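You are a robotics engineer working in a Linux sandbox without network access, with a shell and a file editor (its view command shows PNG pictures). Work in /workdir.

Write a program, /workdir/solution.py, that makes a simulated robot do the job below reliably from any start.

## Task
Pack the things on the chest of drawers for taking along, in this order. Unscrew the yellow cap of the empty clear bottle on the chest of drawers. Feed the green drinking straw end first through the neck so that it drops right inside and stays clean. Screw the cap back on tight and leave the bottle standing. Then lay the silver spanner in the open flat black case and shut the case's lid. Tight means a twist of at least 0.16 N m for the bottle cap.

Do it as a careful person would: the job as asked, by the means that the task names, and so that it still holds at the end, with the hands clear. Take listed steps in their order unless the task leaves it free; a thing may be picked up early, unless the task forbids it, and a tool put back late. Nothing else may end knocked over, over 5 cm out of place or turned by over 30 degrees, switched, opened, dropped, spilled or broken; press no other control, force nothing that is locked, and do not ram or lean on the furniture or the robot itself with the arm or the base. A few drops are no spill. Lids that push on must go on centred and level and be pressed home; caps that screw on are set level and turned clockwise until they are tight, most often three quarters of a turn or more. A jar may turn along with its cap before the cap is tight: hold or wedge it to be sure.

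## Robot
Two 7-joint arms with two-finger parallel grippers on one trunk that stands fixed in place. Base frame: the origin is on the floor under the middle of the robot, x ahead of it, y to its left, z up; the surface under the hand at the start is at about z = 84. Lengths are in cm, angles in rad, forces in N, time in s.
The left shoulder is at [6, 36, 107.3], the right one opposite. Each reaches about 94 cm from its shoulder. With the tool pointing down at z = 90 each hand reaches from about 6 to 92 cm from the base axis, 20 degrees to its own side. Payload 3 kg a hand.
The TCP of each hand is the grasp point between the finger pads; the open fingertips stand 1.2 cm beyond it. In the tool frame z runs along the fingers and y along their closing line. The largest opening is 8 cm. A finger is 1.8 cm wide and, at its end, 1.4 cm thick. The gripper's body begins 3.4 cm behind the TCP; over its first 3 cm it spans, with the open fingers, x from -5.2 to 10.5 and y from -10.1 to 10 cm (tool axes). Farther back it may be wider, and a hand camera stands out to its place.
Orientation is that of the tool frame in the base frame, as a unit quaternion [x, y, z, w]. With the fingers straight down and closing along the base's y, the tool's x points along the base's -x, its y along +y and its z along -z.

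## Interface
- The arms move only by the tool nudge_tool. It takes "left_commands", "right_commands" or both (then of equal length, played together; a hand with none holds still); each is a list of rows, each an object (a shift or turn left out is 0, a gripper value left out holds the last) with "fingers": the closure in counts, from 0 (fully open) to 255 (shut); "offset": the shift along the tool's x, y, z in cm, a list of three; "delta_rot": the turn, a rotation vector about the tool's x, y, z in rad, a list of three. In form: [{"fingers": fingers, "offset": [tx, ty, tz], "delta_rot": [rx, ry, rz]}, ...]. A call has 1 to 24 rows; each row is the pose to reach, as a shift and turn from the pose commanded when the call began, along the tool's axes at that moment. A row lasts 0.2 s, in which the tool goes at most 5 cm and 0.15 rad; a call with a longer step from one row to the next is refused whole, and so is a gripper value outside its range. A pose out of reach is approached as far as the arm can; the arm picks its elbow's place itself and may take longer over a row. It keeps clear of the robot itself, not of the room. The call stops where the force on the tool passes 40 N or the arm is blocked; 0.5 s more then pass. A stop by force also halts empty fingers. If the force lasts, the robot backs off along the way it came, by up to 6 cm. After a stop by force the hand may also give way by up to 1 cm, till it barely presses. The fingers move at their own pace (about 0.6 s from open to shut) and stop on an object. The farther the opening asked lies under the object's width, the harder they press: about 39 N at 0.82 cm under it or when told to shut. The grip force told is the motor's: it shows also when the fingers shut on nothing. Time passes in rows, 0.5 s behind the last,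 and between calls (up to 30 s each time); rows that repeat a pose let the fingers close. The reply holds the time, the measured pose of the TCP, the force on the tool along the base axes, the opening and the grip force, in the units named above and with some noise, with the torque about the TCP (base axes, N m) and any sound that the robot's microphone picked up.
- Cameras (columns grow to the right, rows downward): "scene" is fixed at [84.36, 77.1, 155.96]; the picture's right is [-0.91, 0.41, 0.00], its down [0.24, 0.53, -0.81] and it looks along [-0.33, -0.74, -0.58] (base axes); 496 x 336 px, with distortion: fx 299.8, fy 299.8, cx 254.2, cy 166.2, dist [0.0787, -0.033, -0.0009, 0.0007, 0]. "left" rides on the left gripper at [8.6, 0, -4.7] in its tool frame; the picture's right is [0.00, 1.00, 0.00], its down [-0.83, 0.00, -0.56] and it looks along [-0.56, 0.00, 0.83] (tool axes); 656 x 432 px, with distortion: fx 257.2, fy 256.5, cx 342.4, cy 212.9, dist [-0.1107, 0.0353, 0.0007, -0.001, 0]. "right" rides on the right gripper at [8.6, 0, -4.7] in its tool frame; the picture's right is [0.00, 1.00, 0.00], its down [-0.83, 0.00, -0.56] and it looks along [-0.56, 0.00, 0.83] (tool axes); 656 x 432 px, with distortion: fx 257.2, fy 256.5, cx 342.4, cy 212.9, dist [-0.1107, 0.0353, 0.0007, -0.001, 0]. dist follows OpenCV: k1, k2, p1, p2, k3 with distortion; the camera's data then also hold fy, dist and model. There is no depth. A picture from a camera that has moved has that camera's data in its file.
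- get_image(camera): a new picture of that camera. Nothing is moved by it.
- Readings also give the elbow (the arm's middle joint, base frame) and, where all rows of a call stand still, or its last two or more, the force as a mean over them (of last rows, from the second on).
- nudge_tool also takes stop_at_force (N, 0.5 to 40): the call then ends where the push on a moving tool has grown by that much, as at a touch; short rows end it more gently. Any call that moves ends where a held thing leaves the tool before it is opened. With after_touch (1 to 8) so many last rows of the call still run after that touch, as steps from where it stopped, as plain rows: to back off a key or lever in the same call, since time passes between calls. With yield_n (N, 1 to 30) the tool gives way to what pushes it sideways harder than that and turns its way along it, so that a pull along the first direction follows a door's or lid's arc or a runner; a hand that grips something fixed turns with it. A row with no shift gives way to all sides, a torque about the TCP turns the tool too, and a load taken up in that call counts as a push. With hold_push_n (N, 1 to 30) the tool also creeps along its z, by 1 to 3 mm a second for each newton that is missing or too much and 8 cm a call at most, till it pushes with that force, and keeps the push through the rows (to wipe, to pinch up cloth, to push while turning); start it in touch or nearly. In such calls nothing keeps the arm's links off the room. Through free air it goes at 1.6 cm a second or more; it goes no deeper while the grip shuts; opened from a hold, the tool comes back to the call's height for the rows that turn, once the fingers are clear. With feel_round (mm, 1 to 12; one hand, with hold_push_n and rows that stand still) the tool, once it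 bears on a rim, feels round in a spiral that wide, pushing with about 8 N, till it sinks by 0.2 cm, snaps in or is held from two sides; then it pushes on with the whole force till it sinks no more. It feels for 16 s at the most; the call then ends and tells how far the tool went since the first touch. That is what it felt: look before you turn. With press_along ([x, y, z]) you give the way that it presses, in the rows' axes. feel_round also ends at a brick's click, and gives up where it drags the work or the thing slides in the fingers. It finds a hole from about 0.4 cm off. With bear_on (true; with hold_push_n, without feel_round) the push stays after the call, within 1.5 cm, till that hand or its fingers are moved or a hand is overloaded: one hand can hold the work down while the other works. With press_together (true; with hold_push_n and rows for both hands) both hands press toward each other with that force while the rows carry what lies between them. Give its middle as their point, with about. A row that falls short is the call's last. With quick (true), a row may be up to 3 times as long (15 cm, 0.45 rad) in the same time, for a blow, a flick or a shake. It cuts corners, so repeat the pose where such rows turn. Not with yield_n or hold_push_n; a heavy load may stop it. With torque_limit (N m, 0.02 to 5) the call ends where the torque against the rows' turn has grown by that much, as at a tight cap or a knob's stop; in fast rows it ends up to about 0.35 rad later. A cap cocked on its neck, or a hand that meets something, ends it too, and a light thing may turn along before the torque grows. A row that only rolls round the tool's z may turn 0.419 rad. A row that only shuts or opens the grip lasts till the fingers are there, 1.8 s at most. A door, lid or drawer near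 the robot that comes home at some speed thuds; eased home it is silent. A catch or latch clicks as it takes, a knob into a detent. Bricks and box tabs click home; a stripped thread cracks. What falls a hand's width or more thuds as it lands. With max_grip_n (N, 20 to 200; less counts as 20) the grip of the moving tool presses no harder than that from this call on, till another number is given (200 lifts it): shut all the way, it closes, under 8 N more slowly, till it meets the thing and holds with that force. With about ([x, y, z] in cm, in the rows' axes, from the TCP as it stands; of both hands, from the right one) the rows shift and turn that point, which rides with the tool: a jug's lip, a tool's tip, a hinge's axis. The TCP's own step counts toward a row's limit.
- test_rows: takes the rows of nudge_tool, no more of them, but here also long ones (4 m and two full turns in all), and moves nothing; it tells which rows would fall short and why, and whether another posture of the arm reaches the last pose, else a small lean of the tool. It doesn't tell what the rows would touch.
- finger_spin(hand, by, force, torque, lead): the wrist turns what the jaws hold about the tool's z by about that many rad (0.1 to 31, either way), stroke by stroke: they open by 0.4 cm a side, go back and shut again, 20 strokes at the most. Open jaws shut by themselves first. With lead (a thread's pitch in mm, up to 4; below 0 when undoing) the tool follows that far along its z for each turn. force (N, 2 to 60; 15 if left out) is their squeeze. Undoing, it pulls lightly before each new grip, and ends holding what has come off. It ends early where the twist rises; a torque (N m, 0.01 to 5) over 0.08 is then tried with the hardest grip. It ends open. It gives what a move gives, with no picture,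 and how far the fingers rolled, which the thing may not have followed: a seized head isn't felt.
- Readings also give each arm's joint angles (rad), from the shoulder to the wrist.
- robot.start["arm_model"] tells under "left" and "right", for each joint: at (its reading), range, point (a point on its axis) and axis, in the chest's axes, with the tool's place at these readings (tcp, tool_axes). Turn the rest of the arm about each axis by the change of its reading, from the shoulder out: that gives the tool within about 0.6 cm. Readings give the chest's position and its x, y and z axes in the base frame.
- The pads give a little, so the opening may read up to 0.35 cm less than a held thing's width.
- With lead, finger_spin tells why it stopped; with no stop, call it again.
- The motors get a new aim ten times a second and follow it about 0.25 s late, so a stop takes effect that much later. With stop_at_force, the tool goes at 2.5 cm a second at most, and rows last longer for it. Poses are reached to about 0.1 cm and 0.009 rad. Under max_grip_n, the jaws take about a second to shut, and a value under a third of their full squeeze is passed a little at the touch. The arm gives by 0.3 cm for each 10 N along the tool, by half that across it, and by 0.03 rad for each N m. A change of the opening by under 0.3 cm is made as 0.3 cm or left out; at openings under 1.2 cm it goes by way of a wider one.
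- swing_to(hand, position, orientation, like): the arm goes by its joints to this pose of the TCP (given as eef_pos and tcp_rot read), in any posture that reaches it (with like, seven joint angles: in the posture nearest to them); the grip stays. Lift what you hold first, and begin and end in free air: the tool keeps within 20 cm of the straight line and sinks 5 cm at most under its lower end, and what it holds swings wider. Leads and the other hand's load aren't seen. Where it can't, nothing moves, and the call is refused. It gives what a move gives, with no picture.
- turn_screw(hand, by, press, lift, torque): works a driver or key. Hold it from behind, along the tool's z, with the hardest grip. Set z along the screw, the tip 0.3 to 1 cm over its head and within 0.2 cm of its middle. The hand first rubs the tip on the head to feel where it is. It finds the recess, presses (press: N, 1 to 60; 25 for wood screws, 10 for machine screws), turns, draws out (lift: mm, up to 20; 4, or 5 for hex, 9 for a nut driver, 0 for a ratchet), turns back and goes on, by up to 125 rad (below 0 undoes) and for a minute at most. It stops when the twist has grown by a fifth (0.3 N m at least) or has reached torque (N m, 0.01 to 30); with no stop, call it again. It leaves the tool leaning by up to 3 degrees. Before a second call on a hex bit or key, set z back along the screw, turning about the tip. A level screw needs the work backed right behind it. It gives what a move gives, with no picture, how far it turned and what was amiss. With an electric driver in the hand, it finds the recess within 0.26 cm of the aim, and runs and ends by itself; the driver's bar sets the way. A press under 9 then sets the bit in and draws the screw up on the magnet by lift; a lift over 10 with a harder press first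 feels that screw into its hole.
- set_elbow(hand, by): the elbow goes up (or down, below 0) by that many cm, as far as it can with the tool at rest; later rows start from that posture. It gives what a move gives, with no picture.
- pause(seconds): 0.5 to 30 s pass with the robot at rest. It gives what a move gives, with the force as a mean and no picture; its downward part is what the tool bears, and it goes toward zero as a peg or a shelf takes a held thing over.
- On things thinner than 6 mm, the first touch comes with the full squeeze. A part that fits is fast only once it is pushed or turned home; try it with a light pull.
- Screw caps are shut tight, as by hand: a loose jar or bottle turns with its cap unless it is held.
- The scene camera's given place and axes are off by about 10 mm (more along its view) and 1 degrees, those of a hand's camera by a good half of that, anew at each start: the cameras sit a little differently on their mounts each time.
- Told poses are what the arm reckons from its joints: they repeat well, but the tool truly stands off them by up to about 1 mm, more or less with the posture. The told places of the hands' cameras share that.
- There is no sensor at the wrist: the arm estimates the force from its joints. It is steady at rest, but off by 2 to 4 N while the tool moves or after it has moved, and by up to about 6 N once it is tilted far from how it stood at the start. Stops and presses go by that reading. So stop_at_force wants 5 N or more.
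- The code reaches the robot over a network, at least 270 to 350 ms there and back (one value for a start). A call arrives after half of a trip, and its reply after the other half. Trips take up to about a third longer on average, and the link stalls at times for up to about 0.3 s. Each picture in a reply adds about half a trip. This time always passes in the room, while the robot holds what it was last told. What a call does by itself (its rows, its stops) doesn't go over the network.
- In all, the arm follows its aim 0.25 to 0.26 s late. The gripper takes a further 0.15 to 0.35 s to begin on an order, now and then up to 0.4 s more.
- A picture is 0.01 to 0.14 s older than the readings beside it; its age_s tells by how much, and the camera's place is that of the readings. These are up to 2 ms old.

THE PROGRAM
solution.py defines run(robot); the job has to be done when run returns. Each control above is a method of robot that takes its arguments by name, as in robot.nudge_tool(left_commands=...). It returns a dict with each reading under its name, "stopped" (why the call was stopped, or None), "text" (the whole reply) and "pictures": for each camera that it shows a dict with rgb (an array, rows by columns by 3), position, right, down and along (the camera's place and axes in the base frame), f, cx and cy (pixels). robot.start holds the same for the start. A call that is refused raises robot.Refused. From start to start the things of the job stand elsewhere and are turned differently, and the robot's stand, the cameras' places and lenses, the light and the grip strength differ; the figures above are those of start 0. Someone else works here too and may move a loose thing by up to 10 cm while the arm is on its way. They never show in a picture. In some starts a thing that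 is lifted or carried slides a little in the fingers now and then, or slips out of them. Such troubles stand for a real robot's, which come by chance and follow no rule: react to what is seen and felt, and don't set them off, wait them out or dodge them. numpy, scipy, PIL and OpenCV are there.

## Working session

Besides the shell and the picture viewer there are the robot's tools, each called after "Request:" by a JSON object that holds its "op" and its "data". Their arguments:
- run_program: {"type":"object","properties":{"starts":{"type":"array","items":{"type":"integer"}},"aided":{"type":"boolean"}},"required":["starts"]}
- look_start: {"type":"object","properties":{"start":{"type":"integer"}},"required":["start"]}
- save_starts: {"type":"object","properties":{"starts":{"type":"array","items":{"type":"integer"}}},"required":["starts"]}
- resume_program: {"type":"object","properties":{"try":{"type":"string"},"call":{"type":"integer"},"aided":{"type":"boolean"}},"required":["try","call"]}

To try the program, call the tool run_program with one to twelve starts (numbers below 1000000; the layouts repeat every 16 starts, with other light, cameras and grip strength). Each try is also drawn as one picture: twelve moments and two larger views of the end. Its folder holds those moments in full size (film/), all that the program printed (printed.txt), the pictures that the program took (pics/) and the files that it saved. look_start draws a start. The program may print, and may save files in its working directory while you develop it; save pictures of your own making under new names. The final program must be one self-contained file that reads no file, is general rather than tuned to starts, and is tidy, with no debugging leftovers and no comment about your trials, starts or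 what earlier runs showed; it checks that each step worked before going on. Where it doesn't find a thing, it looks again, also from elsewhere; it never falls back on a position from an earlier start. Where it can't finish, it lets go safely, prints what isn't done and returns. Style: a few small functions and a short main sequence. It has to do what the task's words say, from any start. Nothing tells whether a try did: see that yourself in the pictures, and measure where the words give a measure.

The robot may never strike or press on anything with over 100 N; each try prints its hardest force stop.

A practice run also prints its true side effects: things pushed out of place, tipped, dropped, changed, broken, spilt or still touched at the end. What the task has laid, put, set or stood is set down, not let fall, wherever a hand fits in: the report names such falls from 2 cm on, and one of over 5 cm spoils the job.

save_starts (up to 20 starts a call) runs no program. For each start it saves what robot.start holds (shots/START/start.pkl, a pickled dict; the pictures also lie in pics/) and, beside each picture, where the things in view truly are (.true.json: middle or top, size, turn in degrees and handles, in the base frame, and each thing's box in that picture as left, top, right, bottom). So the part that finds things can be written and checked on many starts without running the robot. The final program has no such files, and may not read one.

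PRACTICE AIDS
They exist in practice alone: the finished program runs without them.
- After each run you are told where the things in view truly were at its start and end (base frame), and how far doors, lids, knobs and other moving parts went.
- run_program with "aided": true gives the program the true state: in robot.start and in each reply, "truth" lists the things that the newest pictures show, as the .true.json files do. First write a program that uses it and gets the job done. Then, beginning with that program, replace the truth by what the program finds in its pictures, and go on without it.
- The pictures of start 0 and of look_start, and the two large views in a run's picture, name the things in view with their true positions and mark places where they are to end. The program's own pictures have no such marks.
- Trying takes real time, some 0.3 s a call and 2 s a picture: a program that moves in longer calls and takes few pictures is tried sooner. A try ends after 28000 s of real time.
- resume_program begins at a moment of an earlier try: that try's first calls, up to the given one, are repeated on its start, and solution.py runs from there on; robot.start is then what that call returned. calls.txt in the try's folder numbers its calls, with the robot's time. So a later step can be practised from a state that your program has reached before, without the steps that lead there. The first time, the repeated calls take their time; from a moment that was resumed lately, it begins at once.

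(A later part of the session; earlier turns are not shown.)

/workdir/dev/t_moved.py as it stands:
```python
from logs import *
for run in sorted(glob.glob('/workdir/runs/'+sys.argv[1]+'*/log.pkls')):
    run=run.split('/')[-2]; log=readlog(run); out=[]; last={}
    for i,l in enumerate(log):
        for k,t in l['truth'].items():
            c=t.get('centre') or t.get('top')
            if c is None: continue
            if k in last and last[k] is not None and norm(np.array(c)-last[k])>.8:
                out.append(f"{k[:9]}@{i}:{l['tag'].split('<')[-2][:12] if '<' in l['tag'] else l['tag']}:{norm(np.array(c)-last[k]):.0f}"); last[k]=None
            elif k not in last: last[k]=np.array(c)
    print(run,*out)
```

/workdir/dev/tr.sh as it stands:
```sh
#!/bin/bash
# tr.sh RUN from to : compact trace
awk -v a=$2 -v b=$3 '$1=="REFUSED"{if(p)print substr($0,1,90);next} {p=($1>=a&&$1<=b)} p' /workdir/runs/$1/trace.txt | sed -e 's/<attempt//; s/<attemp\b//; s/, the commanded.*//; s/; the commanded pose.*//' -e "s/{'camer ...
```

Request:
{"op": "run_program", "data": {"starts": [61,62,64,66,67,68,69,72,74,75], "aided": true}}

```text
start 61: the program ran to its end; ended at 454 s after 213 calls; force stops 0; side effects: none; picture: runs/037_start61/film.png
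truly, at the start (base frame, cm): empty bottle middle [82.0, -7.1, 95.2], turned -55.0 degrees; drinking straw middle [81.1, 17.5, 84.3], turned 135.0 degrees; spare bottle top [82.0, -7.1, 84.4], turned -55.0 degrees; spanner middle [65.3, -3.9, 84.3], turned -74.0 degrees; tool case top [63.3, -25.5, 84.4], turned 155.0 degrees; tool case lid middle [59.0, -34.9, 92.8], turned to 115.0 degrees (shut 0.0, open 115.0)
truly, at the end (base frame, cm): empty bottle middle [82.1, -7.0, 95.2], turned -53.0 degrees; drinking straw middle [82.2, -7.2, 95.1], turned 122.0 degrees; spare bottle top [82.1, -7.0, 84.4], turned -53.0 degrees; spanner middle [63.5, -24.0, 84.7], turned -23.0 degrees; tool case top [63.3, -25.5, 84.4], turned 155.0 degrees; tool case lid middle [63.4, -25.4, 88.6], turned to -0.0 degrees (shut 0.0, open 115.0); tool case middle [63.3, -25.5, 85.7], turned 155.0 degrees; bottle cap middle [82.1, -7.0, 106.0], turned -38.0 degrees; desk fan plug middle [102.3, -9.0, 104.0], turned -135.0 degrees; top chest drawer middle [77.4, 7.4, 71.4], slid to 0.0 (shut 0.0, open 34.3)
truly, parts that move: tool case lid turns from 0 (shut) to 115 (open) degrees: 115 at the start, -0 to 115 on the way, -0 at the end; desk fan vanes turns from 0 (shut) to 180 (open) degrees: 0 at the start, 0 to 0 on the way, 0 at the end; top chest drawer slides from 0 (shut) to 343 (open) mm: 0 at the start, 0 to 0 on the way, 0 at the end; desk fan speed dial turns from 0 (shut) to 120 (open) degrees: 0 at the start, 0 to 0 on the way, 0 at the end; second chest drawer slides from 0 (shut) to 343 (open) mm: 0 at the start, 0 to 0 on the way, 0 at the end
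lay_spanner: stopped in row 6 (right hand): the held thing left the tool; the commanded pose is now the measured one
Done.

start 62: the program ran to its end; ended at 425 s after 201 calls; force stops 0; side effects: none; picture: runs/037_start62/film.png
truly, at the start (base frame, cm): empty bottle middle [81.1, 12.0, 95.2], turned -22.0 degrees; drinking straw middle [77.6, 28.1, 84.3], turned 135.0 degrees; spare bottle top [81.1, 12.0, 84.4], turned -22.0 degrees; spanner middle [59.9, 16.3, 84.3], turned -88.0 degrees; tool case top [68.9, -4.0, 84.4], turned 166.0 degrees; tool case lid middle [66.4, -14.0, 92.8], turned to 115.0 degrees (shut 0.0, open 115.0); bottle cap middle [81.1, 12.0, 106.0], turned -22.0 degrees
truly, at the end (base frame, cm): empty bottle middle [80.4, 11.5, 95.2], turned -18.0 degrees; drinking straw middle [81.0, 11.6, 95.1], turned 157.0 degrees; spare bottle top [80.4, 11.5, 84.4], turned -18.0 degrees; spanner middle [68.3, -2.5, 84.7], turned -16.0 degrees; tool case top [68.9, -4.0, 84.4], turned 166.0 degrees; tool case lid middle [68.9, -3.9, 88.6], turned to -0.0 degrees (shut 0.0, open 115.0); bottle cap middle [80.4, 11.5, 106.0], turned -16.0 degrees; tool case middle [68.9, -4.0, 85.7], turned 166.0 degrees; desk fan plug middle [98.8, 1.6, 104.0], turned -135.0 degrees; desk fan cord middle [101.4, 7.9, 87.8]; top chest drawer middle [73.9, 18.0, 71.4], slid to 0.0 (shut 0.0, open 34.3); desk fan vanes middle [95.3, 29.7, 110.5], turned to 0.0 degrees (shut 0.0, open 180.0); desk fan middle [98.7, 27.3, 103.9], turned -125.0 degrees; desk fan speed dial middle [92.9, 31.3, 88.7], turned to 0.0 degrees (shut 0.0, open 120.0)
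truly, parts that move: tool case lid turns from 0 (shut) to 115 (open) degrees: 115 at the start, -0 to 115 on the way, -0 at the end; desk fan vanes turns from 0 (shut) to 180 (open) degrees: 0 at the start, 0 to 0 on the way, 0 at the end; top chest drawer slides from 0 (shut) to 343 (open) mm: 0 at the start, 0 to 0 on the way, 0 at the end; desk fan speed dial turns from 0 (shut) to 120 (open) degrees: 0 at the start, 0 to 0 on the way, 0 at the end; second chest drawer slides from 0 (shut) to 343 (open) mm: 0 at the start, 0 to 0 on the way, 0 at the end
lay_spanner: stopped in row 6 (right hand): the held thing left the tool; the commanded pose is now the measured one
Done.

start 64: the program ran to its end; ended at 356 s after 160 calls; force stops 0; side effects: none; picture: runs/037_start64/film.png
truly, at the start (base frame, cm): empty bottle middle [65.0, 5.4, 95.2], turned 145.0 degrees; drinking straw middle [74.0, 24.5, 84.3], turned 135.0 degrees; spare bottle top [65.0, 5.4, 84.4], turned 145.0 degrees; spanner middle [58.5, 18.2, 84.3], turned 62.0 degrees; tool case top [56.5, -10.4, 84.4], turned -119.0 degrees; tool case lid middle [65.6, -15.4, 92.8], turned to 115.0 degrees (shut 0.0, open 115.0); bottle cap middle [65.0, 5.4, 106.0], turned 145.0 degrees; tool case middle [56.5, -10.4, 85.7], turned -119.0 degrees
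truly, at the end (base frame, cm): empty bottle middle [65.0, 5.5, 95.2], turned 144.0 degrees; drinking straw middle [65.2, 5.6, 95.1], turned 161.0 degrees; spare bottle top [65.0, 5.5, 84.4], turned 144.0 degrees; tool case top [56.6, -10.4, 84.4], turned -119.0 degrees; tool case lid middle [56.5, -10.3, 88.6], turned to -0.0 degrees (shut 0.0, open 115.0); tool case middle [56.6, -10.4, 85.7], turned -119.0 degrees; bottle cap middle [65.0, 5.5, 106.0], turned -34.0 degrees; top chest drawer middle [70.3, 14.5, 71.4], slid to 0.0 (shut 0.0, open 34.3); desk fan plug middle [95.3, -1.9, 104.0], turned -135.0 degrees
truly, parts that move: tool case lid turns from 0 (shut) to 115 (open) degrees: 115 at the start, -0 to 115 on the way, -0 at the end; desk fan vanes turns from 0 (shut) to 180 (open) degrees: 0 at the start, 0 to 0 on the way, 0 at the end; top chest drawer slides from 0 (shut) to 343 (open) mm: 0 at the start, 0 to 0 on the way, 0 at the end; desk fan speed dial turns from 0 (shut) to 120 (open) degrees: 0 at the start, 0 to 0 on the way, 0 at the end; second chest drawer slides from 0 (shut) to 343 (open) mm: 0 at the start, 0 to 0 on the way, 0 at the end
Done.

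start 66: the program ran to its end; ended at 355 s after 170 calls; force stops 0; side effects: none; picture: runs/037_start66/film.png
truly, at the start (base frame, cm): empty bottle middle [74.8, -8.8, 95.2], turned 48.0 degrees; drinking straw middle [81.1, 17.5, 84.3], turned 135.0 degrees; spare bottle top [74.8, -8.8, 84.4], turned 48.0 degrees; spanner middle [56.7, -1.0, 84.3], turned 127.0 degrees; tool case top [62.8, -23.9, 84.4], turned 147.0 degrees; tool case lid middle [57.2, -32.6, 92.8], turned to 115.0 degrees (shut 0.0, open 115.0); bottle cap middle [74.8, -8.8, 106.0], turned 48.0 degrees
truly, at the end (base frame, cm): empty bottle middle [74.8, -8.6, 95.2], turned 48.0 degrees; drinking straw middle [74.8, -8.6, 95.1], turned 172.0 degrees; spare bottle top [74.8, -8.6, 84.4], turned 48.0 degrees; tool case top [62.8, -23.9, 84.4], turned 147.0 degrees; tool case lid middle [62.8, -23.8, 88.6], turned to -0.0 degrees (shut 0.0, open 115.0); bottle cap middle [74.8, -8.6, 106.0], turned -115.0 degrees; tool case middle [62.8, -23.9, 85.7], turned 147.0 degrees; desk fan plug middle [102.3, -9.0, 104.0], turned -135.0 degrees
truly, parts that move: tool case lid turns from 0 (shut) to 115 (open) degrees: 115 at the start, -0 to 115 on the way, -0 at the end; desk fan vanes turns from 0 (shut) to 180 (open) degrees: 0 at the start, 0 to 0 on the way, 0 at the end; top chest drawer slides from 0 (shut) to 343 (open) mm: 0 at the start, 0 to 0 on the way, 0 at the end; desk fan speed dial turns from 0 (shut) to 120 (open) degrees: 0 at the start, 0 to 0 on the way, 0 at the end; second chest drawer slides from 0 (shut) to 343 (open) mm: 0 at the start, 0 to 0 on the way, 0 at the end
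INJECT bottle [ 1.7 -5.3]
feed_straw: the bottle has moved
Done.

start 67: the program ran to its end; ended at 315 s after 160 calls; force stops 0; side effects: none; picture: runs/037_start67/film.png
truly, at the start (base frame, cm): empty bottle middle [58.3, 11.4, 95.2], turned -76.0 degrees; drinking straw middle [77.6, 21.0, 84.3], turned 135.0 degrees; spare bottle top [58.3, 11.4, 84.4], turned -76.0 degrees; spanner middle [44.3, -4.1, 84.3], turned -121.0 degrees; tool case top [67.8, -9.7, 84.4], turned 36.0 degrees; tool case lid middle [61.8, -1.3, 92.8], turned to 115.0 degrees (shut 0.0, open 115.0); bottle cap middle [58.3, 11.4, 106.0], turned -76.0 degrees
truly, at the end (base frame, cm): empty bottle middle [56.9, 6.8, 95.2], turned -75.0 degrees; drinking straw middle [59.3, -0.6, 84.3], turned -62.0 degrees; spare bottle top [56.9, 6.8, 84.4], turned -75.0 degrees; spanner middle [44.3, -4.1, 84.3], turned -121.0 degrees; tool case top [67.8, -9.7, 84.4], turned 36.0 degrees; tool case lid middle [61.8, -1.3, 92.8], turned to 115.0 degrees (shut 0.0, open 115.0); bottle cap middle [52.7, -17.2, 84.7], turned 122.0 degrees; tool case middle [67.8, -9.7, 85.7], turned 36.0 degrees; top chest drawer middle [73.9, 11.0, 71.4], slid to 0.0 (shut 0.0, open 34.3)
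truly, parts that move: tool case lid turns from 0 (shut) to 115 (open) degrees: 115 at the start, 115 to 115 on the way, 115 at the end; desk fan vanes turns from 0 (shut) to 180 (open) degrees: 0 at the start, 0 to 0 on the way, 0 at the end; top chest drawer slides from 0 (shut) to 343 (open) mm: 0 at the start, 0 to 0 on the way, 0 at the end; desk fan speed dial turns from 0 (shut) to 120 (open) degrees: 0 at the start, 0 to 0 on the way, 0 at the end; second chest drawer slides from 0 (shut) to 343 (open) mm: 0 at the start, 0 to 0 on the way, 0 at the end
INJECT drop straw [ 57.14  -0.91 121.11]
feed_straw: the straw is not to be seen in the hand
feed_straw: no hand can get at the straw
feed_straw: no hand can get at the straw
feed_straw: no hand can get at the straw
feed_straw: no hand can get at the straw
feed_straw: no hand can get at the straw
feed_straw: no hand can get at the straw
feed_straw: no hand can get at the straw
Not done: feed_straw, screw_cap_on, put_bottle_back, lay_spanner, lower_lid, latch_lid, put_case_back, put_bottle_back

start 68: the program ran to its end; ended at 343 s after 160 calls; force stops 0; side effects: none; picture: runs/037_start68/film.png
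truly, at the start (base frame, cm): empty bottle middle [69.3, 3.0, 95.2], turned 24.0 degrees; drinking straw middle [77.6, 21.0, 84.3], turned 135.0 degrees; spare bottle top [69.3, 3.0, 84.4], turned 24.0 degrees; spanner middle [55.2, -2.3, 84.3], turned 41.0 degrees; tool case top [65.5, -15.2, 84.4], turned -55.0 degrees; tool case lid middle [74.0, -9.2, 92.8], turned to 115.0 degrees (shut 0.0, open 115.0); bottle cap middle [69.3, 3.0, 106.0], turned 24.0 degrees
truly, at the end (base frame, cm): empty bottle middle [69.6, 3.1, 95.2], turned 25.0 degrees; drinking straw middle [69.5, 3.4, 95.1], turned 139.0 degrees; spare bottle top [69.6, 3.1, 84.4], turned 25.0 degrees; spanner middle [65.0, -17.0, 84.7], turned -52.0 degrees; tool case lid middle [65.5, -15.2, 88.6], turned to -0.0 degrees (shut 0.0, open 115.0); tool case middle [65.6, -15.2, 85.7], turned -55.0 degrees; bottle cap middle [69.6, 3.1, 106.0], turned -172.0 degrees; desk fan plug middle [98.8, -5.5, 104.0], turned -135.0 degrees; top chest drawer middle [73.9, 11.0, 71.4], slid to 0.0 (shut 0.0, open 34.3)
truly, parts that move: tool case lid turns from 0 (shut) to 115 (open) degrees: 115 at the start, -0 to 115 on the way, -0 at the end; desk fan vanes turns from 0 (shut) to 180 (open) degrees: 0 at the start, 0 to 0 on the way, 0 at the end; top chest drawer slides from 0 (shut) to 343 (open) mm: 0 at the start, 0 to 0 on the way, 0 at the end; desk fan speed dial turns from 0 (shut) to 120 (open) degrees: 0 at the start, 0 to 0 on the way, 0 at the end; second chest drawer slides from 0 (shut) to 343 (open) mm: 0 at the start, 0 to 0 on the way, 0 at the end
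Done.

start 69: the program ran to its end; ended at 437 s after 196 calls; force stops 0; side effects: none; picture: runs/037_start69/film.png
truly, at the start (base frame, cm): empty bottle middle [70.6, 0.2, 95.2], turned 111.0 degrees; drinking straw middle [74.0, 24.5, 84.3], turned 135.0 degrees; spare bottle top [70.6, 0.2, 84.4], turned 111.0 degrees; spanner middle [54.9, 4.3, 84.3], turned 67.0 degrees; tool case top [60.0, -18.6, 84.4], turned 16.0 degrees; tool case lid middle [57.1, -8.7, 92.8], turned to 115.0 degrees (shut 0.0, open 115.0); bottle cap middle [70.6, 0.2, 106.0], turned 111.0 degrees
truly, at the end (base frame, cm): empty bottle middle [70.9, -0.1, 95.2], turned 110.0 degrees; drinking straw middle [70.8, 0.0, 95.1], turned -169.0 degrees; spare bottle top [70.9, -0.1, 84.4], turned 110.0 degrees; spanner middle [60.6, -19.8, 84.7], turned -177.0 degrees; tool case top [60.1, -18.6, 84.4], turned 16.0 degrees; tool case lid middle [60.1, -18.6, 88.6], turned to -0.0 degrees (shut 0.0, open 115.0); tool case middle [60.1, -18.6, 85.7], turned 16.0 degrees; bottle cap middle [70.9, -0.1, 106.0], turned -68.0 degrees; desk fan plug middle [95.3, -1.9, 104.0], turned -135.0 degrees
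truly, parts that move: tool case lid turns from 0 (shut) to 115 (open) degrees: 115 at the start, -0 to 115 on the way, -0 at the end; desk fan vanes turns from 0 (shut) to 180 (open) degrees: 0 at the start, 0 to 0 on the way, 0 at the end; top chest drawer slides from 0 (shut) to 343 (open) mm: 0 at the start, 0 to 0 on the way, 0 at the end; desk fan speed dial turns from 0 (shut) to 120 (open) degrees: 0 at the start, 0 to 0 on the way, 0 at the end; second chest drawer slides from 0 (shut) to 343 (open) mm: 0 at the start, 0 to 0 on the way, 0 at the end
INJECT drop spanner [ 55.23   1.04 103.61]
lay_spanner: the spanner has slipped out of the hand
lay_spanner: no hand can get at the spanner
lay_spanner: there is no place for the right camera
Done.

start 72: the program ran to its end; ended at 409 s after 186 calls; force stops 0; side effects: spanner was dropped, not set down; spanner was let fall 15 cm into its place; picture: runs/037_start72/film.png
truly, at the start (base frame, cm): empty bottle middle [85.2, -3.5, 95.2], turned 158.0 degrees; drinking straw middle [77.6, 21.0, 84.3], turned 135.0 degrees; spare bottle top [85.2, -3.5, 84.4], turned 158.0 degrees; spanner middle [57.1, 4.9, 84.3], turned -87.0 degrees; tool case top [65.7, -16.2, 84.4], turned -24.0 degrees; tool case lid middle [69.9, -6.8, 92.8], turned to 115.0 degrees (shut 0.0, open 115.0); desk fan vanes middle [95.3, 22.6, 110.5], turned to 0.0 degrees (shut 0.0, open 180.0); bottle cap middle [85.2, -3.5, 106.0], turned 158.0 degrees
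truly, at the end (base frame, cm): empty bottle middle [85.3, -3.5, 95.2], turned 156.0 degrees; drinking straw middle [85.5, -3.6, 95.1], turned 158.0 degrees; spare bottle top [85.3, -3.5, 84.4], turned 156.0 degrees; spanner middle [65.7, -17.2, 84.7], turned 129.0 degrees; tool case top [65.7, -16.3, 84.4], turned -24.0 degrees; tool case lid middle [65.6, -16.3, 88.6], turned to -0.0 degrees (shut 0.0, open 115.0); tool case middle [65.7, -16.3, 85.7], turned -24.0 degrees; bottle cap middle [85.3, -3.5, 106.0], turned -38.0 degrees; desk fan plug middle [98.8, -5.5, 104.0], turned -135.0 degrees; top chest drawer middle [73.9, 11.0, 71.4], slid to 0.0 (shut 0.0, open 34.3)
truly, parts that move: tool case lid turns from 0 (shut) to 115 (open) degrees: 115 at the start, -0 to 115 on the way, -0 at the end; desk fan vanes turns from 0 (shut) to 180 (open) degrees: 0 at the start, 0 to 0 on the way, 0 at the end; top chest drawer slides from 0 (shut) to 343 (open) mm: 0 at the start, 0 to 0 on the way, 0 at the end; desk fan speed dial turns from 0 (shut) to 120 (open) degrees: 0 at the start, 0 to 0 on the way, 0 at the end; second chest drawer slides from 0 (shut) to 343 (open) mm: 0 at the start, 0 to 0 on the way, 0 at the end
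INJECT drop spanner [ 68.86 -10.33 102.63]
lay_spanner: the spanner has slipped out of the hand
Done.

start 74: the program ran to its end; ended at 377 s after 178 calls; force stops 0; side effects: none; picture: runs/037_start74/film.png
truly, at the start (base frame, cm): empty bottle middle [63.6, 7.8, 95.2], turned -29.0 degrees; drinking straw middle [81.1, 17.5, 84.3], turned 135.0 degrees; spare bottle top [63.6, 7.8, 84.4], turned -29.0 degrees; spanner middle [75.4, -3.1, 84.3], turned -35.0 degrees; tool case top [69.7, -19.0, 84.4], turned -85.0 degrees; tool case lid middle [80.0, -18.2, 92.8], turned to 115.0 degrees (shut 0.0, open 115.0); bottle cap middle [63.6, 7.8, 106.0], turned -29.0 degrees
truly, at the end (base frame, cm): empty bottle middle [63.4, 7.6, 95.2], turned -33.0 degrees; drinking straw middle [63.6, 7.6, 95.1], turned 128.0 degrees; spare bottle top [63.4, 7.6, 84.4], turned -33.0 degrees; tool case lid middle [69.6, -19.0, 88.6], turned to -0.0 degrees (shut 0.0, open 115.0); tool case middle [69.6, -19.0, 85.7], turned -85.0 degrees; bottle cap middle [63.4, 7.6, 106.0], turned -2.0 degrees; desk fan plug middle [102.3, -9.0, 104.0], turned -135.0 degrees; top chest drawer middle [77.4, 7.4, 71.4], slid to 0.0 (shut 0.0, open 34.3)
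truly, parts that move: tool case lid turns from 0 (shut) to 115 (open) degrees: 115 at the start, -0 to 115 on the way, -0 at the end; desk fan vanes turns from 0 (shut) to 180 (open) degrees: 0 at the start, 0 to 0 on the way, 0 at the end; top chest drawer slides from 0 (shut) to 343 (open) mm: 0 at the start, 0 to 0 on the way, 0 at the end; desk fan speed dial turns from 0 (shut) to 120 (open) degrees: 0 at the start, 0 to 0 on the way, 0 at the end; second chest drawer slides from 0 (shut) to 343 (open) mm: 0 at the start, 0 to 0 on the way, 0 at the end
Done.

start 75: the program ran to its end; ended at 433 s after 210 calls; force stops 0; side effects: none; picture: runs/037_start75/film.png
truly, at the start (base frame, cm): empty bottle middle [63.2, 9.5, 95.2], turned 119.0 degrees; drinking straw middle [77.6, 21.0, 84.3], turned 135.0 degrees; spare bottle top [63.2, 9.5, 84.4], turned 119.0 degrees; spanner middle [46.0, -6.4, 84.3], turned 61.0 degrees; tool case top [71.9, -13.6, 84.4], turned 91.0 degrees; tool case lid middle [61.6, -13.8, 92.8], turned to 115.0 degrees (shut 0.0, open 115.0); bottle cap middle [63.2, 9.5, 106.0], turned 119.0 degrees
truly, at the end (base frame, cm): empty bottle middle [63.2, 9.6, 95.2], turned 120.0 degrees; drinking straw middle [63.5, 9.8, 95.1], turned 155.0 degrees; spare bottle top [63.2, 9.6, 84.4], turned 120.0 degrees; spanner middle [72.8, -13.5, 84.7], turned 103.0 degrees; tool case top [71.9, -13.7, 84.4], turned 91.0 degrees; tool case lid middle [71.9, -13.7, 88.6], turned to -0.0 degrees (shut 0.0, open 115.0); tool case middle [71.9, -13.7, 85.7], turned 91.0 degrees; desk fan plug middle [98.8, -5.5, 104.0], turned -135.0 degrees; bottle cap middle [63.2, 9.6, 106.0], turned -35.0 degrees;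 desk fan cord middle [101.4, 0.9, 87.8]; top chest drawer middle [73.9, 11.0, 71.4], slid to 0.0 (shut 0.0, open 34.3); desk fan middle [98.7, 20.2, 103.9], turned -125.0 degrees; desk fan vanes middle [95.3, 22.6, 110.5], turned to 0.0 degrees (shut 0.0, open 180.0); desk fan speed dial middle [92.9, 24.2, 88.7], turned to 0.0 degrees (shut 0.0, open 120.0)
truly, parts that move: tool case lid turns from 0 (shut) to 115 (open) degrees: 115 at the start, -0 to 115 on the way, -0 at the end; desk fan vanes turns from 0 (shut) to 180 (open) degrees: 0 at the start, 0 to 0 on the way, 0 at the end; top chest drawer slides from 0 (shut) to 343 (open) mm: 0 at the start, 0 to 0 on the way, 0 at the end; desk fan speed dial turns from 0 (shut) to 120 (open) degrees: 0 at the start, 0 to 0 on the way, 0 at the end; second chest drawer slides from 0 (shut) to 343 (open) mm: 0 at the start, 0 to 0 on the way, 0 at the end
lay_spanner: stopped (right hand): the held thing left the tool; the commanded pose is now the measured one
Done.
```

```bash
cd /workdir/runs && for r in 037_start61 037_start75; do echo == $r; n=$(grep -m1 "left the tool" $r/trace.txt | cut -d' ' -f1); ../dev/tr.sh $r $((n-3)) $((n+1)) 130; done; echo; ../dev/tr.sh 037_start75 1 300 | grep -E "lay_span|pick_span|recover" | grep -v picture | tail -32 | cut -c1-120; cd ../dev; python t_moved.py 037_ | cut -c1-230 | sed 's/spare bot[^ ]* //; s/bottle ca[^ ]* //'
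```

```text
== 037_start61
141 t322.5 picture<look_again<approach<pick_spanner<lay_spanner R [65.14,-3.63,89.28] F[-1.2,-0.2,0.0] w3.24 g0.0  pic45
142 t325.5 move<pick_spanner<lay_spanner R  [65.07,-3.75,85.36] F[-0.5,-0.2,2.8] w3.24 g0.1 
143 t327.2 grip<pick_spanner<lay_spanner R [65.1,-3.75,85.37] F[-0.8,-0.7,3.3] w0.94 g43.2 
144 t329.0 move<take_rod<pick_spanner<lay_spanner R  [65.11,-3.74,92.56] F[-1.9,0.5,0.6] w0.0 g28.9 {stopped: row 6 (right hand): 
REFUSED ---- lay_spanner: row 6 (right hand): the held thing left the tool; the
145 t330.5 grip<let_go<clear_hands<recover R [65.1,-3.73,92.55] F[-2.0,-0.4,0.6] w3.31 g0.1 
== 037_start75
138 t311.1 grip<pick_spanner<lay_spanner R [45.96,-6.26,85.36] F[-0.7,-1.1,-0.6] w0.97 g25.0 
139 t313.3 move<take_rod<pick_spanner<lay_spanner R  [45.9,-6.26,93.4] F[0.6,0.3,-0.6] w0.97 g25.3 
140 t316.1 swing<approach<lay_spanner R  [49.11,-1.86,102.26] F[0.6,-1.2,1.0] w0.97 g24.8  dq0.07
141 t318.5 swing<approach<lay_spanner R  [73.47,-6.0,101.44] F[-0.5,1.0,-0.4] w0.0 g19.1 {stopped: stopped (right hand): the held 
REFUSED ---- lay_spanner: stopped (right hand): the held thing left the tool; the commande
142 t319.9 grip<let_go<clear_hands<recover R [73.42,-6.03,101.47] F[-0.8,-1.3,0.5] w3.29 g0.0 

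139 t313.3 move<take_rod<pick_spanner<lay_spanner R  [45.9,-6.26,93.4] F[0.6,0.3,-0.6] w0.97 g25.3 
140 t316.1 swing<approach<lay_spanner R  [49.11,-1.86,102.26] F[0.6,-1.2,1.0] w0.97 g24.8  dq0.07
141 t318.5 swing<approach<lay_spanner R  [73.47,-6.0,101.44] F[-0.5,1.0,-0.4] w0.0 g19.1 {stopped: stopped (right hand):
REFUSED ---- lay_spanner: stopped (right hand): the held thing left the tool; the commande
142 t319.9 grip<let_go<clear_hands<recover R [73.42,-6.03,101.47] F[-0.8,-1.3,0.5] w3.29 g0.0 
143 t322.6 swing<look<search<recover L  [46.87,41.35,126.49] F[0.4,-0.8,-1.4] w7.99 g0.1  dq0.02
144 t324.5 swing<look<search<recover L  [46.51,7.72,110.53] F[-0.6,0.0,-0.5] w7.99 g0.0  dq0.00
146 t328.5 swing<look<search<recover L  [36.97,4.87,118.89] F[-0.2,0.2,-0.2] w7.99 g0.1  dq0.02
148 t332.2 swing<look<search<recover L  [41.7,2.5,107.36] F[-0.9,-0.9,-0.1] w7.99 g0.1  dq0.02
150 t335.5 swing<look<pick_spanner<lay_spanner R  [64.09,-16.69,113.79] F[0.6,1.8,-2.4] w3.29 g0.0  dq0.01
152 t338.3 swing<park<free_arm<pick_spanner<lay_spanner L  [45.24,33.45,128.18] F[1.3,-1.7,-1.3] w7.99 g0.0  dq0.01
153 t340.7 swing<park<free_arm<pick_spanner<lay_spanner L  [20.09,60.02,138.01] F[0.7,-0.8,-1.7] w7.99 g0.2  dq0.01
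154 t342.8 swing<approach<pick_spanner<lay_spanner R  [69.73,0.04,97.39] F[-0.5,0.7,0.0] w3.29 g0.1  dq0.02
155 t343.8 move<approach<pick_spanner<lay_spanner R  [69.82,0.01,97.24] F[0.1,0.1,0.2] w3.29 g0.0 
157 t346.0 move<approach<pick_spanner<lay_spanner R  [70.1,0.27,89.37] F[-1.2,-0.3,-0.1] w3.29 g0.1 
159 t348.8 move<pick_spanner<lay_spanner R  [70.52,0.23,85.36] F[0.9,0.6,0.5] w3.29 g0.2 
160 t350.4 grip<pick_spanner<lay_spanner R [70.5,0.26,85.36] F[0.8,1.5,0.0] w0.97 g24.9 
161 t352.5 move<take_rod<pick_spanner<lay_spanner R  [70.48,0.26,93.4] F[-1.1,-1.0,0.5] w0.97 g24.8 
162 t355.4 swing<approach<lay_spanner R  [73.61,-14.06,90.25] F[2.3,0.4,-0.7] w0.97 g25.2  dq0.01
163 t356.4 move<approach<lay_spanner R  [73.64,-14.09,90.32] F[1.0,-0.2,-0.7] w0.97 g25.2 
165 t358.1 move<approach<lay_spanner R  [73.43,-14.34,89.93] F[0.5,2.0,-2.0] w0.97 g25.0 
167 t359.9 move<withdraw<look_again<approach<lay_spanner R  [73.6,-14.16,90.27] F[1.7,-1.5,-1.8] w0.97 g24.9 
168 t362.2 swing<look<search<look_again<approach<lay_spanner<att R  [60.03,-7.98,110.39] F[-0.9,-0.5,-3.4] w0.97 g24.6  
170 t365.8 swing<look<search<look_again<approach<lay_spanner<att R  [65.47,-12.83,116.11] F[-2.5,0.7,-0.4] w0.97 g24.5  
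172 t368.1 swing<look<search<look_again<approach<lay_spanner<att R  [66.36,-16.0,108.05] F[0.2,0.8,-0.2] w0.97 g24.5  dq
174 t373.1 swing<look_again<approach<lay_spanner R  [73.58,-14.02,90.19] F[0.2,0.3,0.8] w0.97 g25.5  dq0.01
175 t374.1 move<look_again<approach<lay_spanner R  [73.47,-14.33,90.06] F[1.5,0.3,-0.6] w0.97 g24.9 
176 t375.3 move<lay_spanner R  [73.37,-14.1,86.97] F[1.3,-0.2,-1.3] w0.97 g24.9 
177 t377.5 move<touch<lay_spanner R {stop_at_force: 5} [73.43,-14.06,86.12] F[1.4,1.8,1.6] w0.97 g24.9 {stopped: "row 7 
178 t378.5 move<lay_spanner R  [73.39,-14.08,86.51] F[-2.1,0.9,-0.7] w0.97 g25.1 
179 t379.9 grip<let_go<lay_spanner R [73.4,-14.09,86.52] F[-2.0,1.0,-0.3] w1.78 g0.1 
180 t381.9 move<withdraw<let_go<lay_spanner R  [75.42,-14.03,100.15] F[-0.1,0.2,-0.9] w1.78 g0.1 
037_start61 empty bot@17:move_bottle:26 drinking @27:feed_straw:8 spanner@52:lay_spanner:21 tool case@60:lower_lid:11
037_start62 empty bot@17:move_bottle:30 drinking @27:feed_straw:8 spanner@46:recover:4 tool case@57:lower_lid:11
037_start64 drinking @24:feed_straw:8 spanner@40:lay_spanner:28 tool case@48:lower_lid:11
037_start66 drinking @24:feed_straw:8 spanner@47:lay_spanner:23 tool case@52:lower_lid:11
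037_start67 empty bot@17:move_bottle:5 drinking @27:feed_straw:8
037_start68 drinking @24:feed_straw:8 spanner@40:lay_spanner:18 tool case@45:lower_lid:11
037_start69 drinking @24:feed_straw:8 spanner@40:recover:3 tool case@56:lower_lid:11
037_start72 empty bot@17:move_bottle:34 drinking @27:feed_straw:8 spanner@46:recover:24 tool case@51:lower_lid:11
037_start74 empty bot@17:move_bottle:10 drinking @27:feed_straw:8 spanner@46:lay_spanner:19 tool case@51:lower_lid:11
037_start75 empty bot@17:move_bottle:8 drinking @27:feed_straw:8 spanner@46:recover:25 tool case@60:lower_lid:11
```

View /workdir/runs/037_start75/film.png

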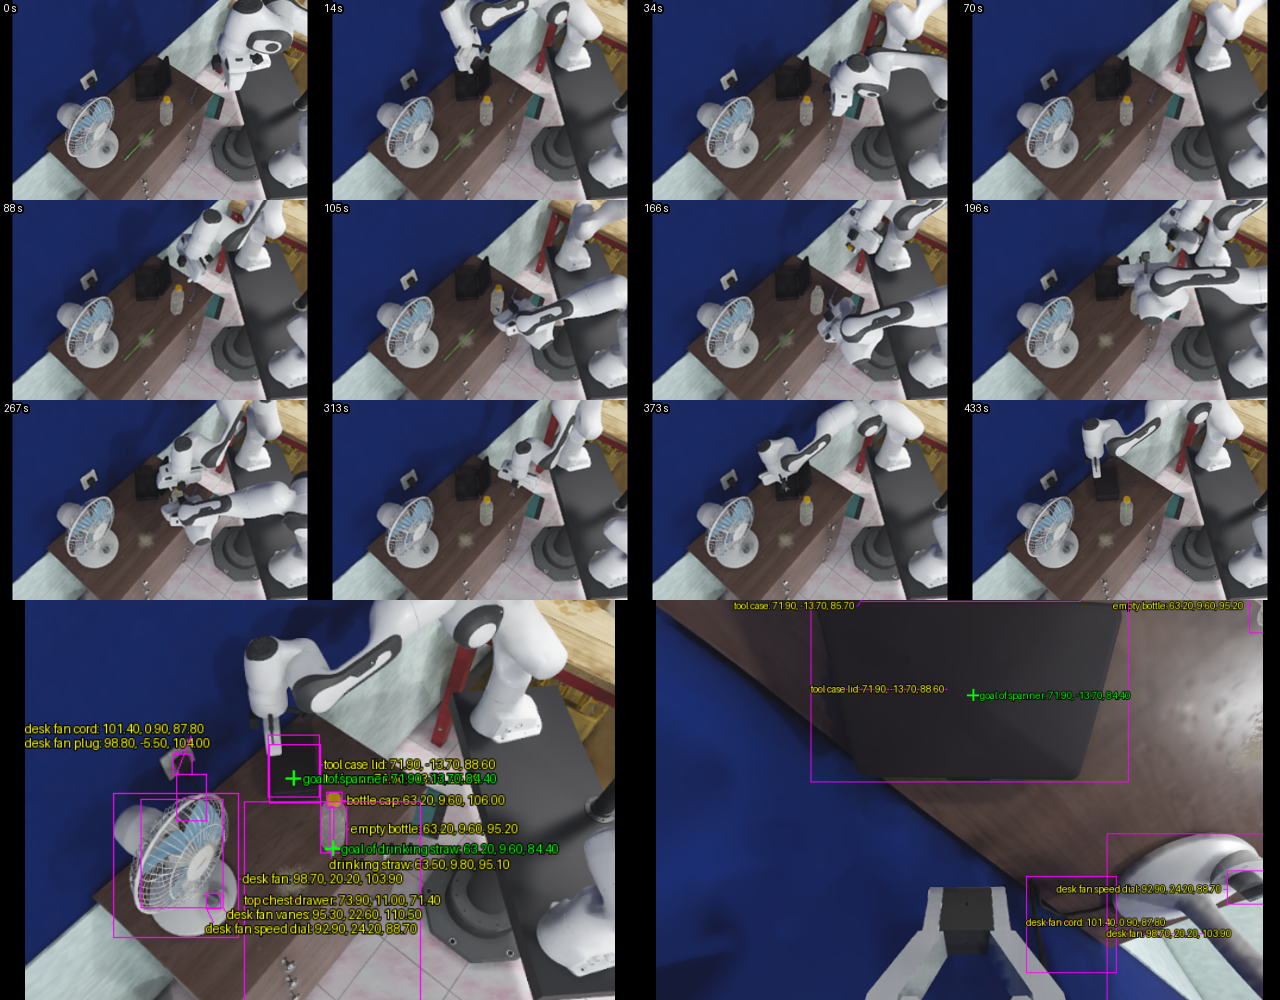

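```bash
cd /workdir && cat dev/build.sh && wc -l src/*.py && dev/build.sh && wc -l solution.py && ls
```

```text
#!/bin/bash
# build.sh [extra files...] : solution.py = src parts + extras
cd /workdir; cat src/*.py "$@" > solution.py; python -c "import ast;ast.parse(open('solution.py').read())"; wc -l solution.py
  253 src/a_geo.py
  219 src/b_arm.py
  245 src/c_see.py
  165 src/d_cell.py
  173 src/e_ways.py
  506 src/f_job.py
 1561 total
1561 solution.py
1561 solution.py
dev
pics
runs
shots
solution.py
src
start0
```

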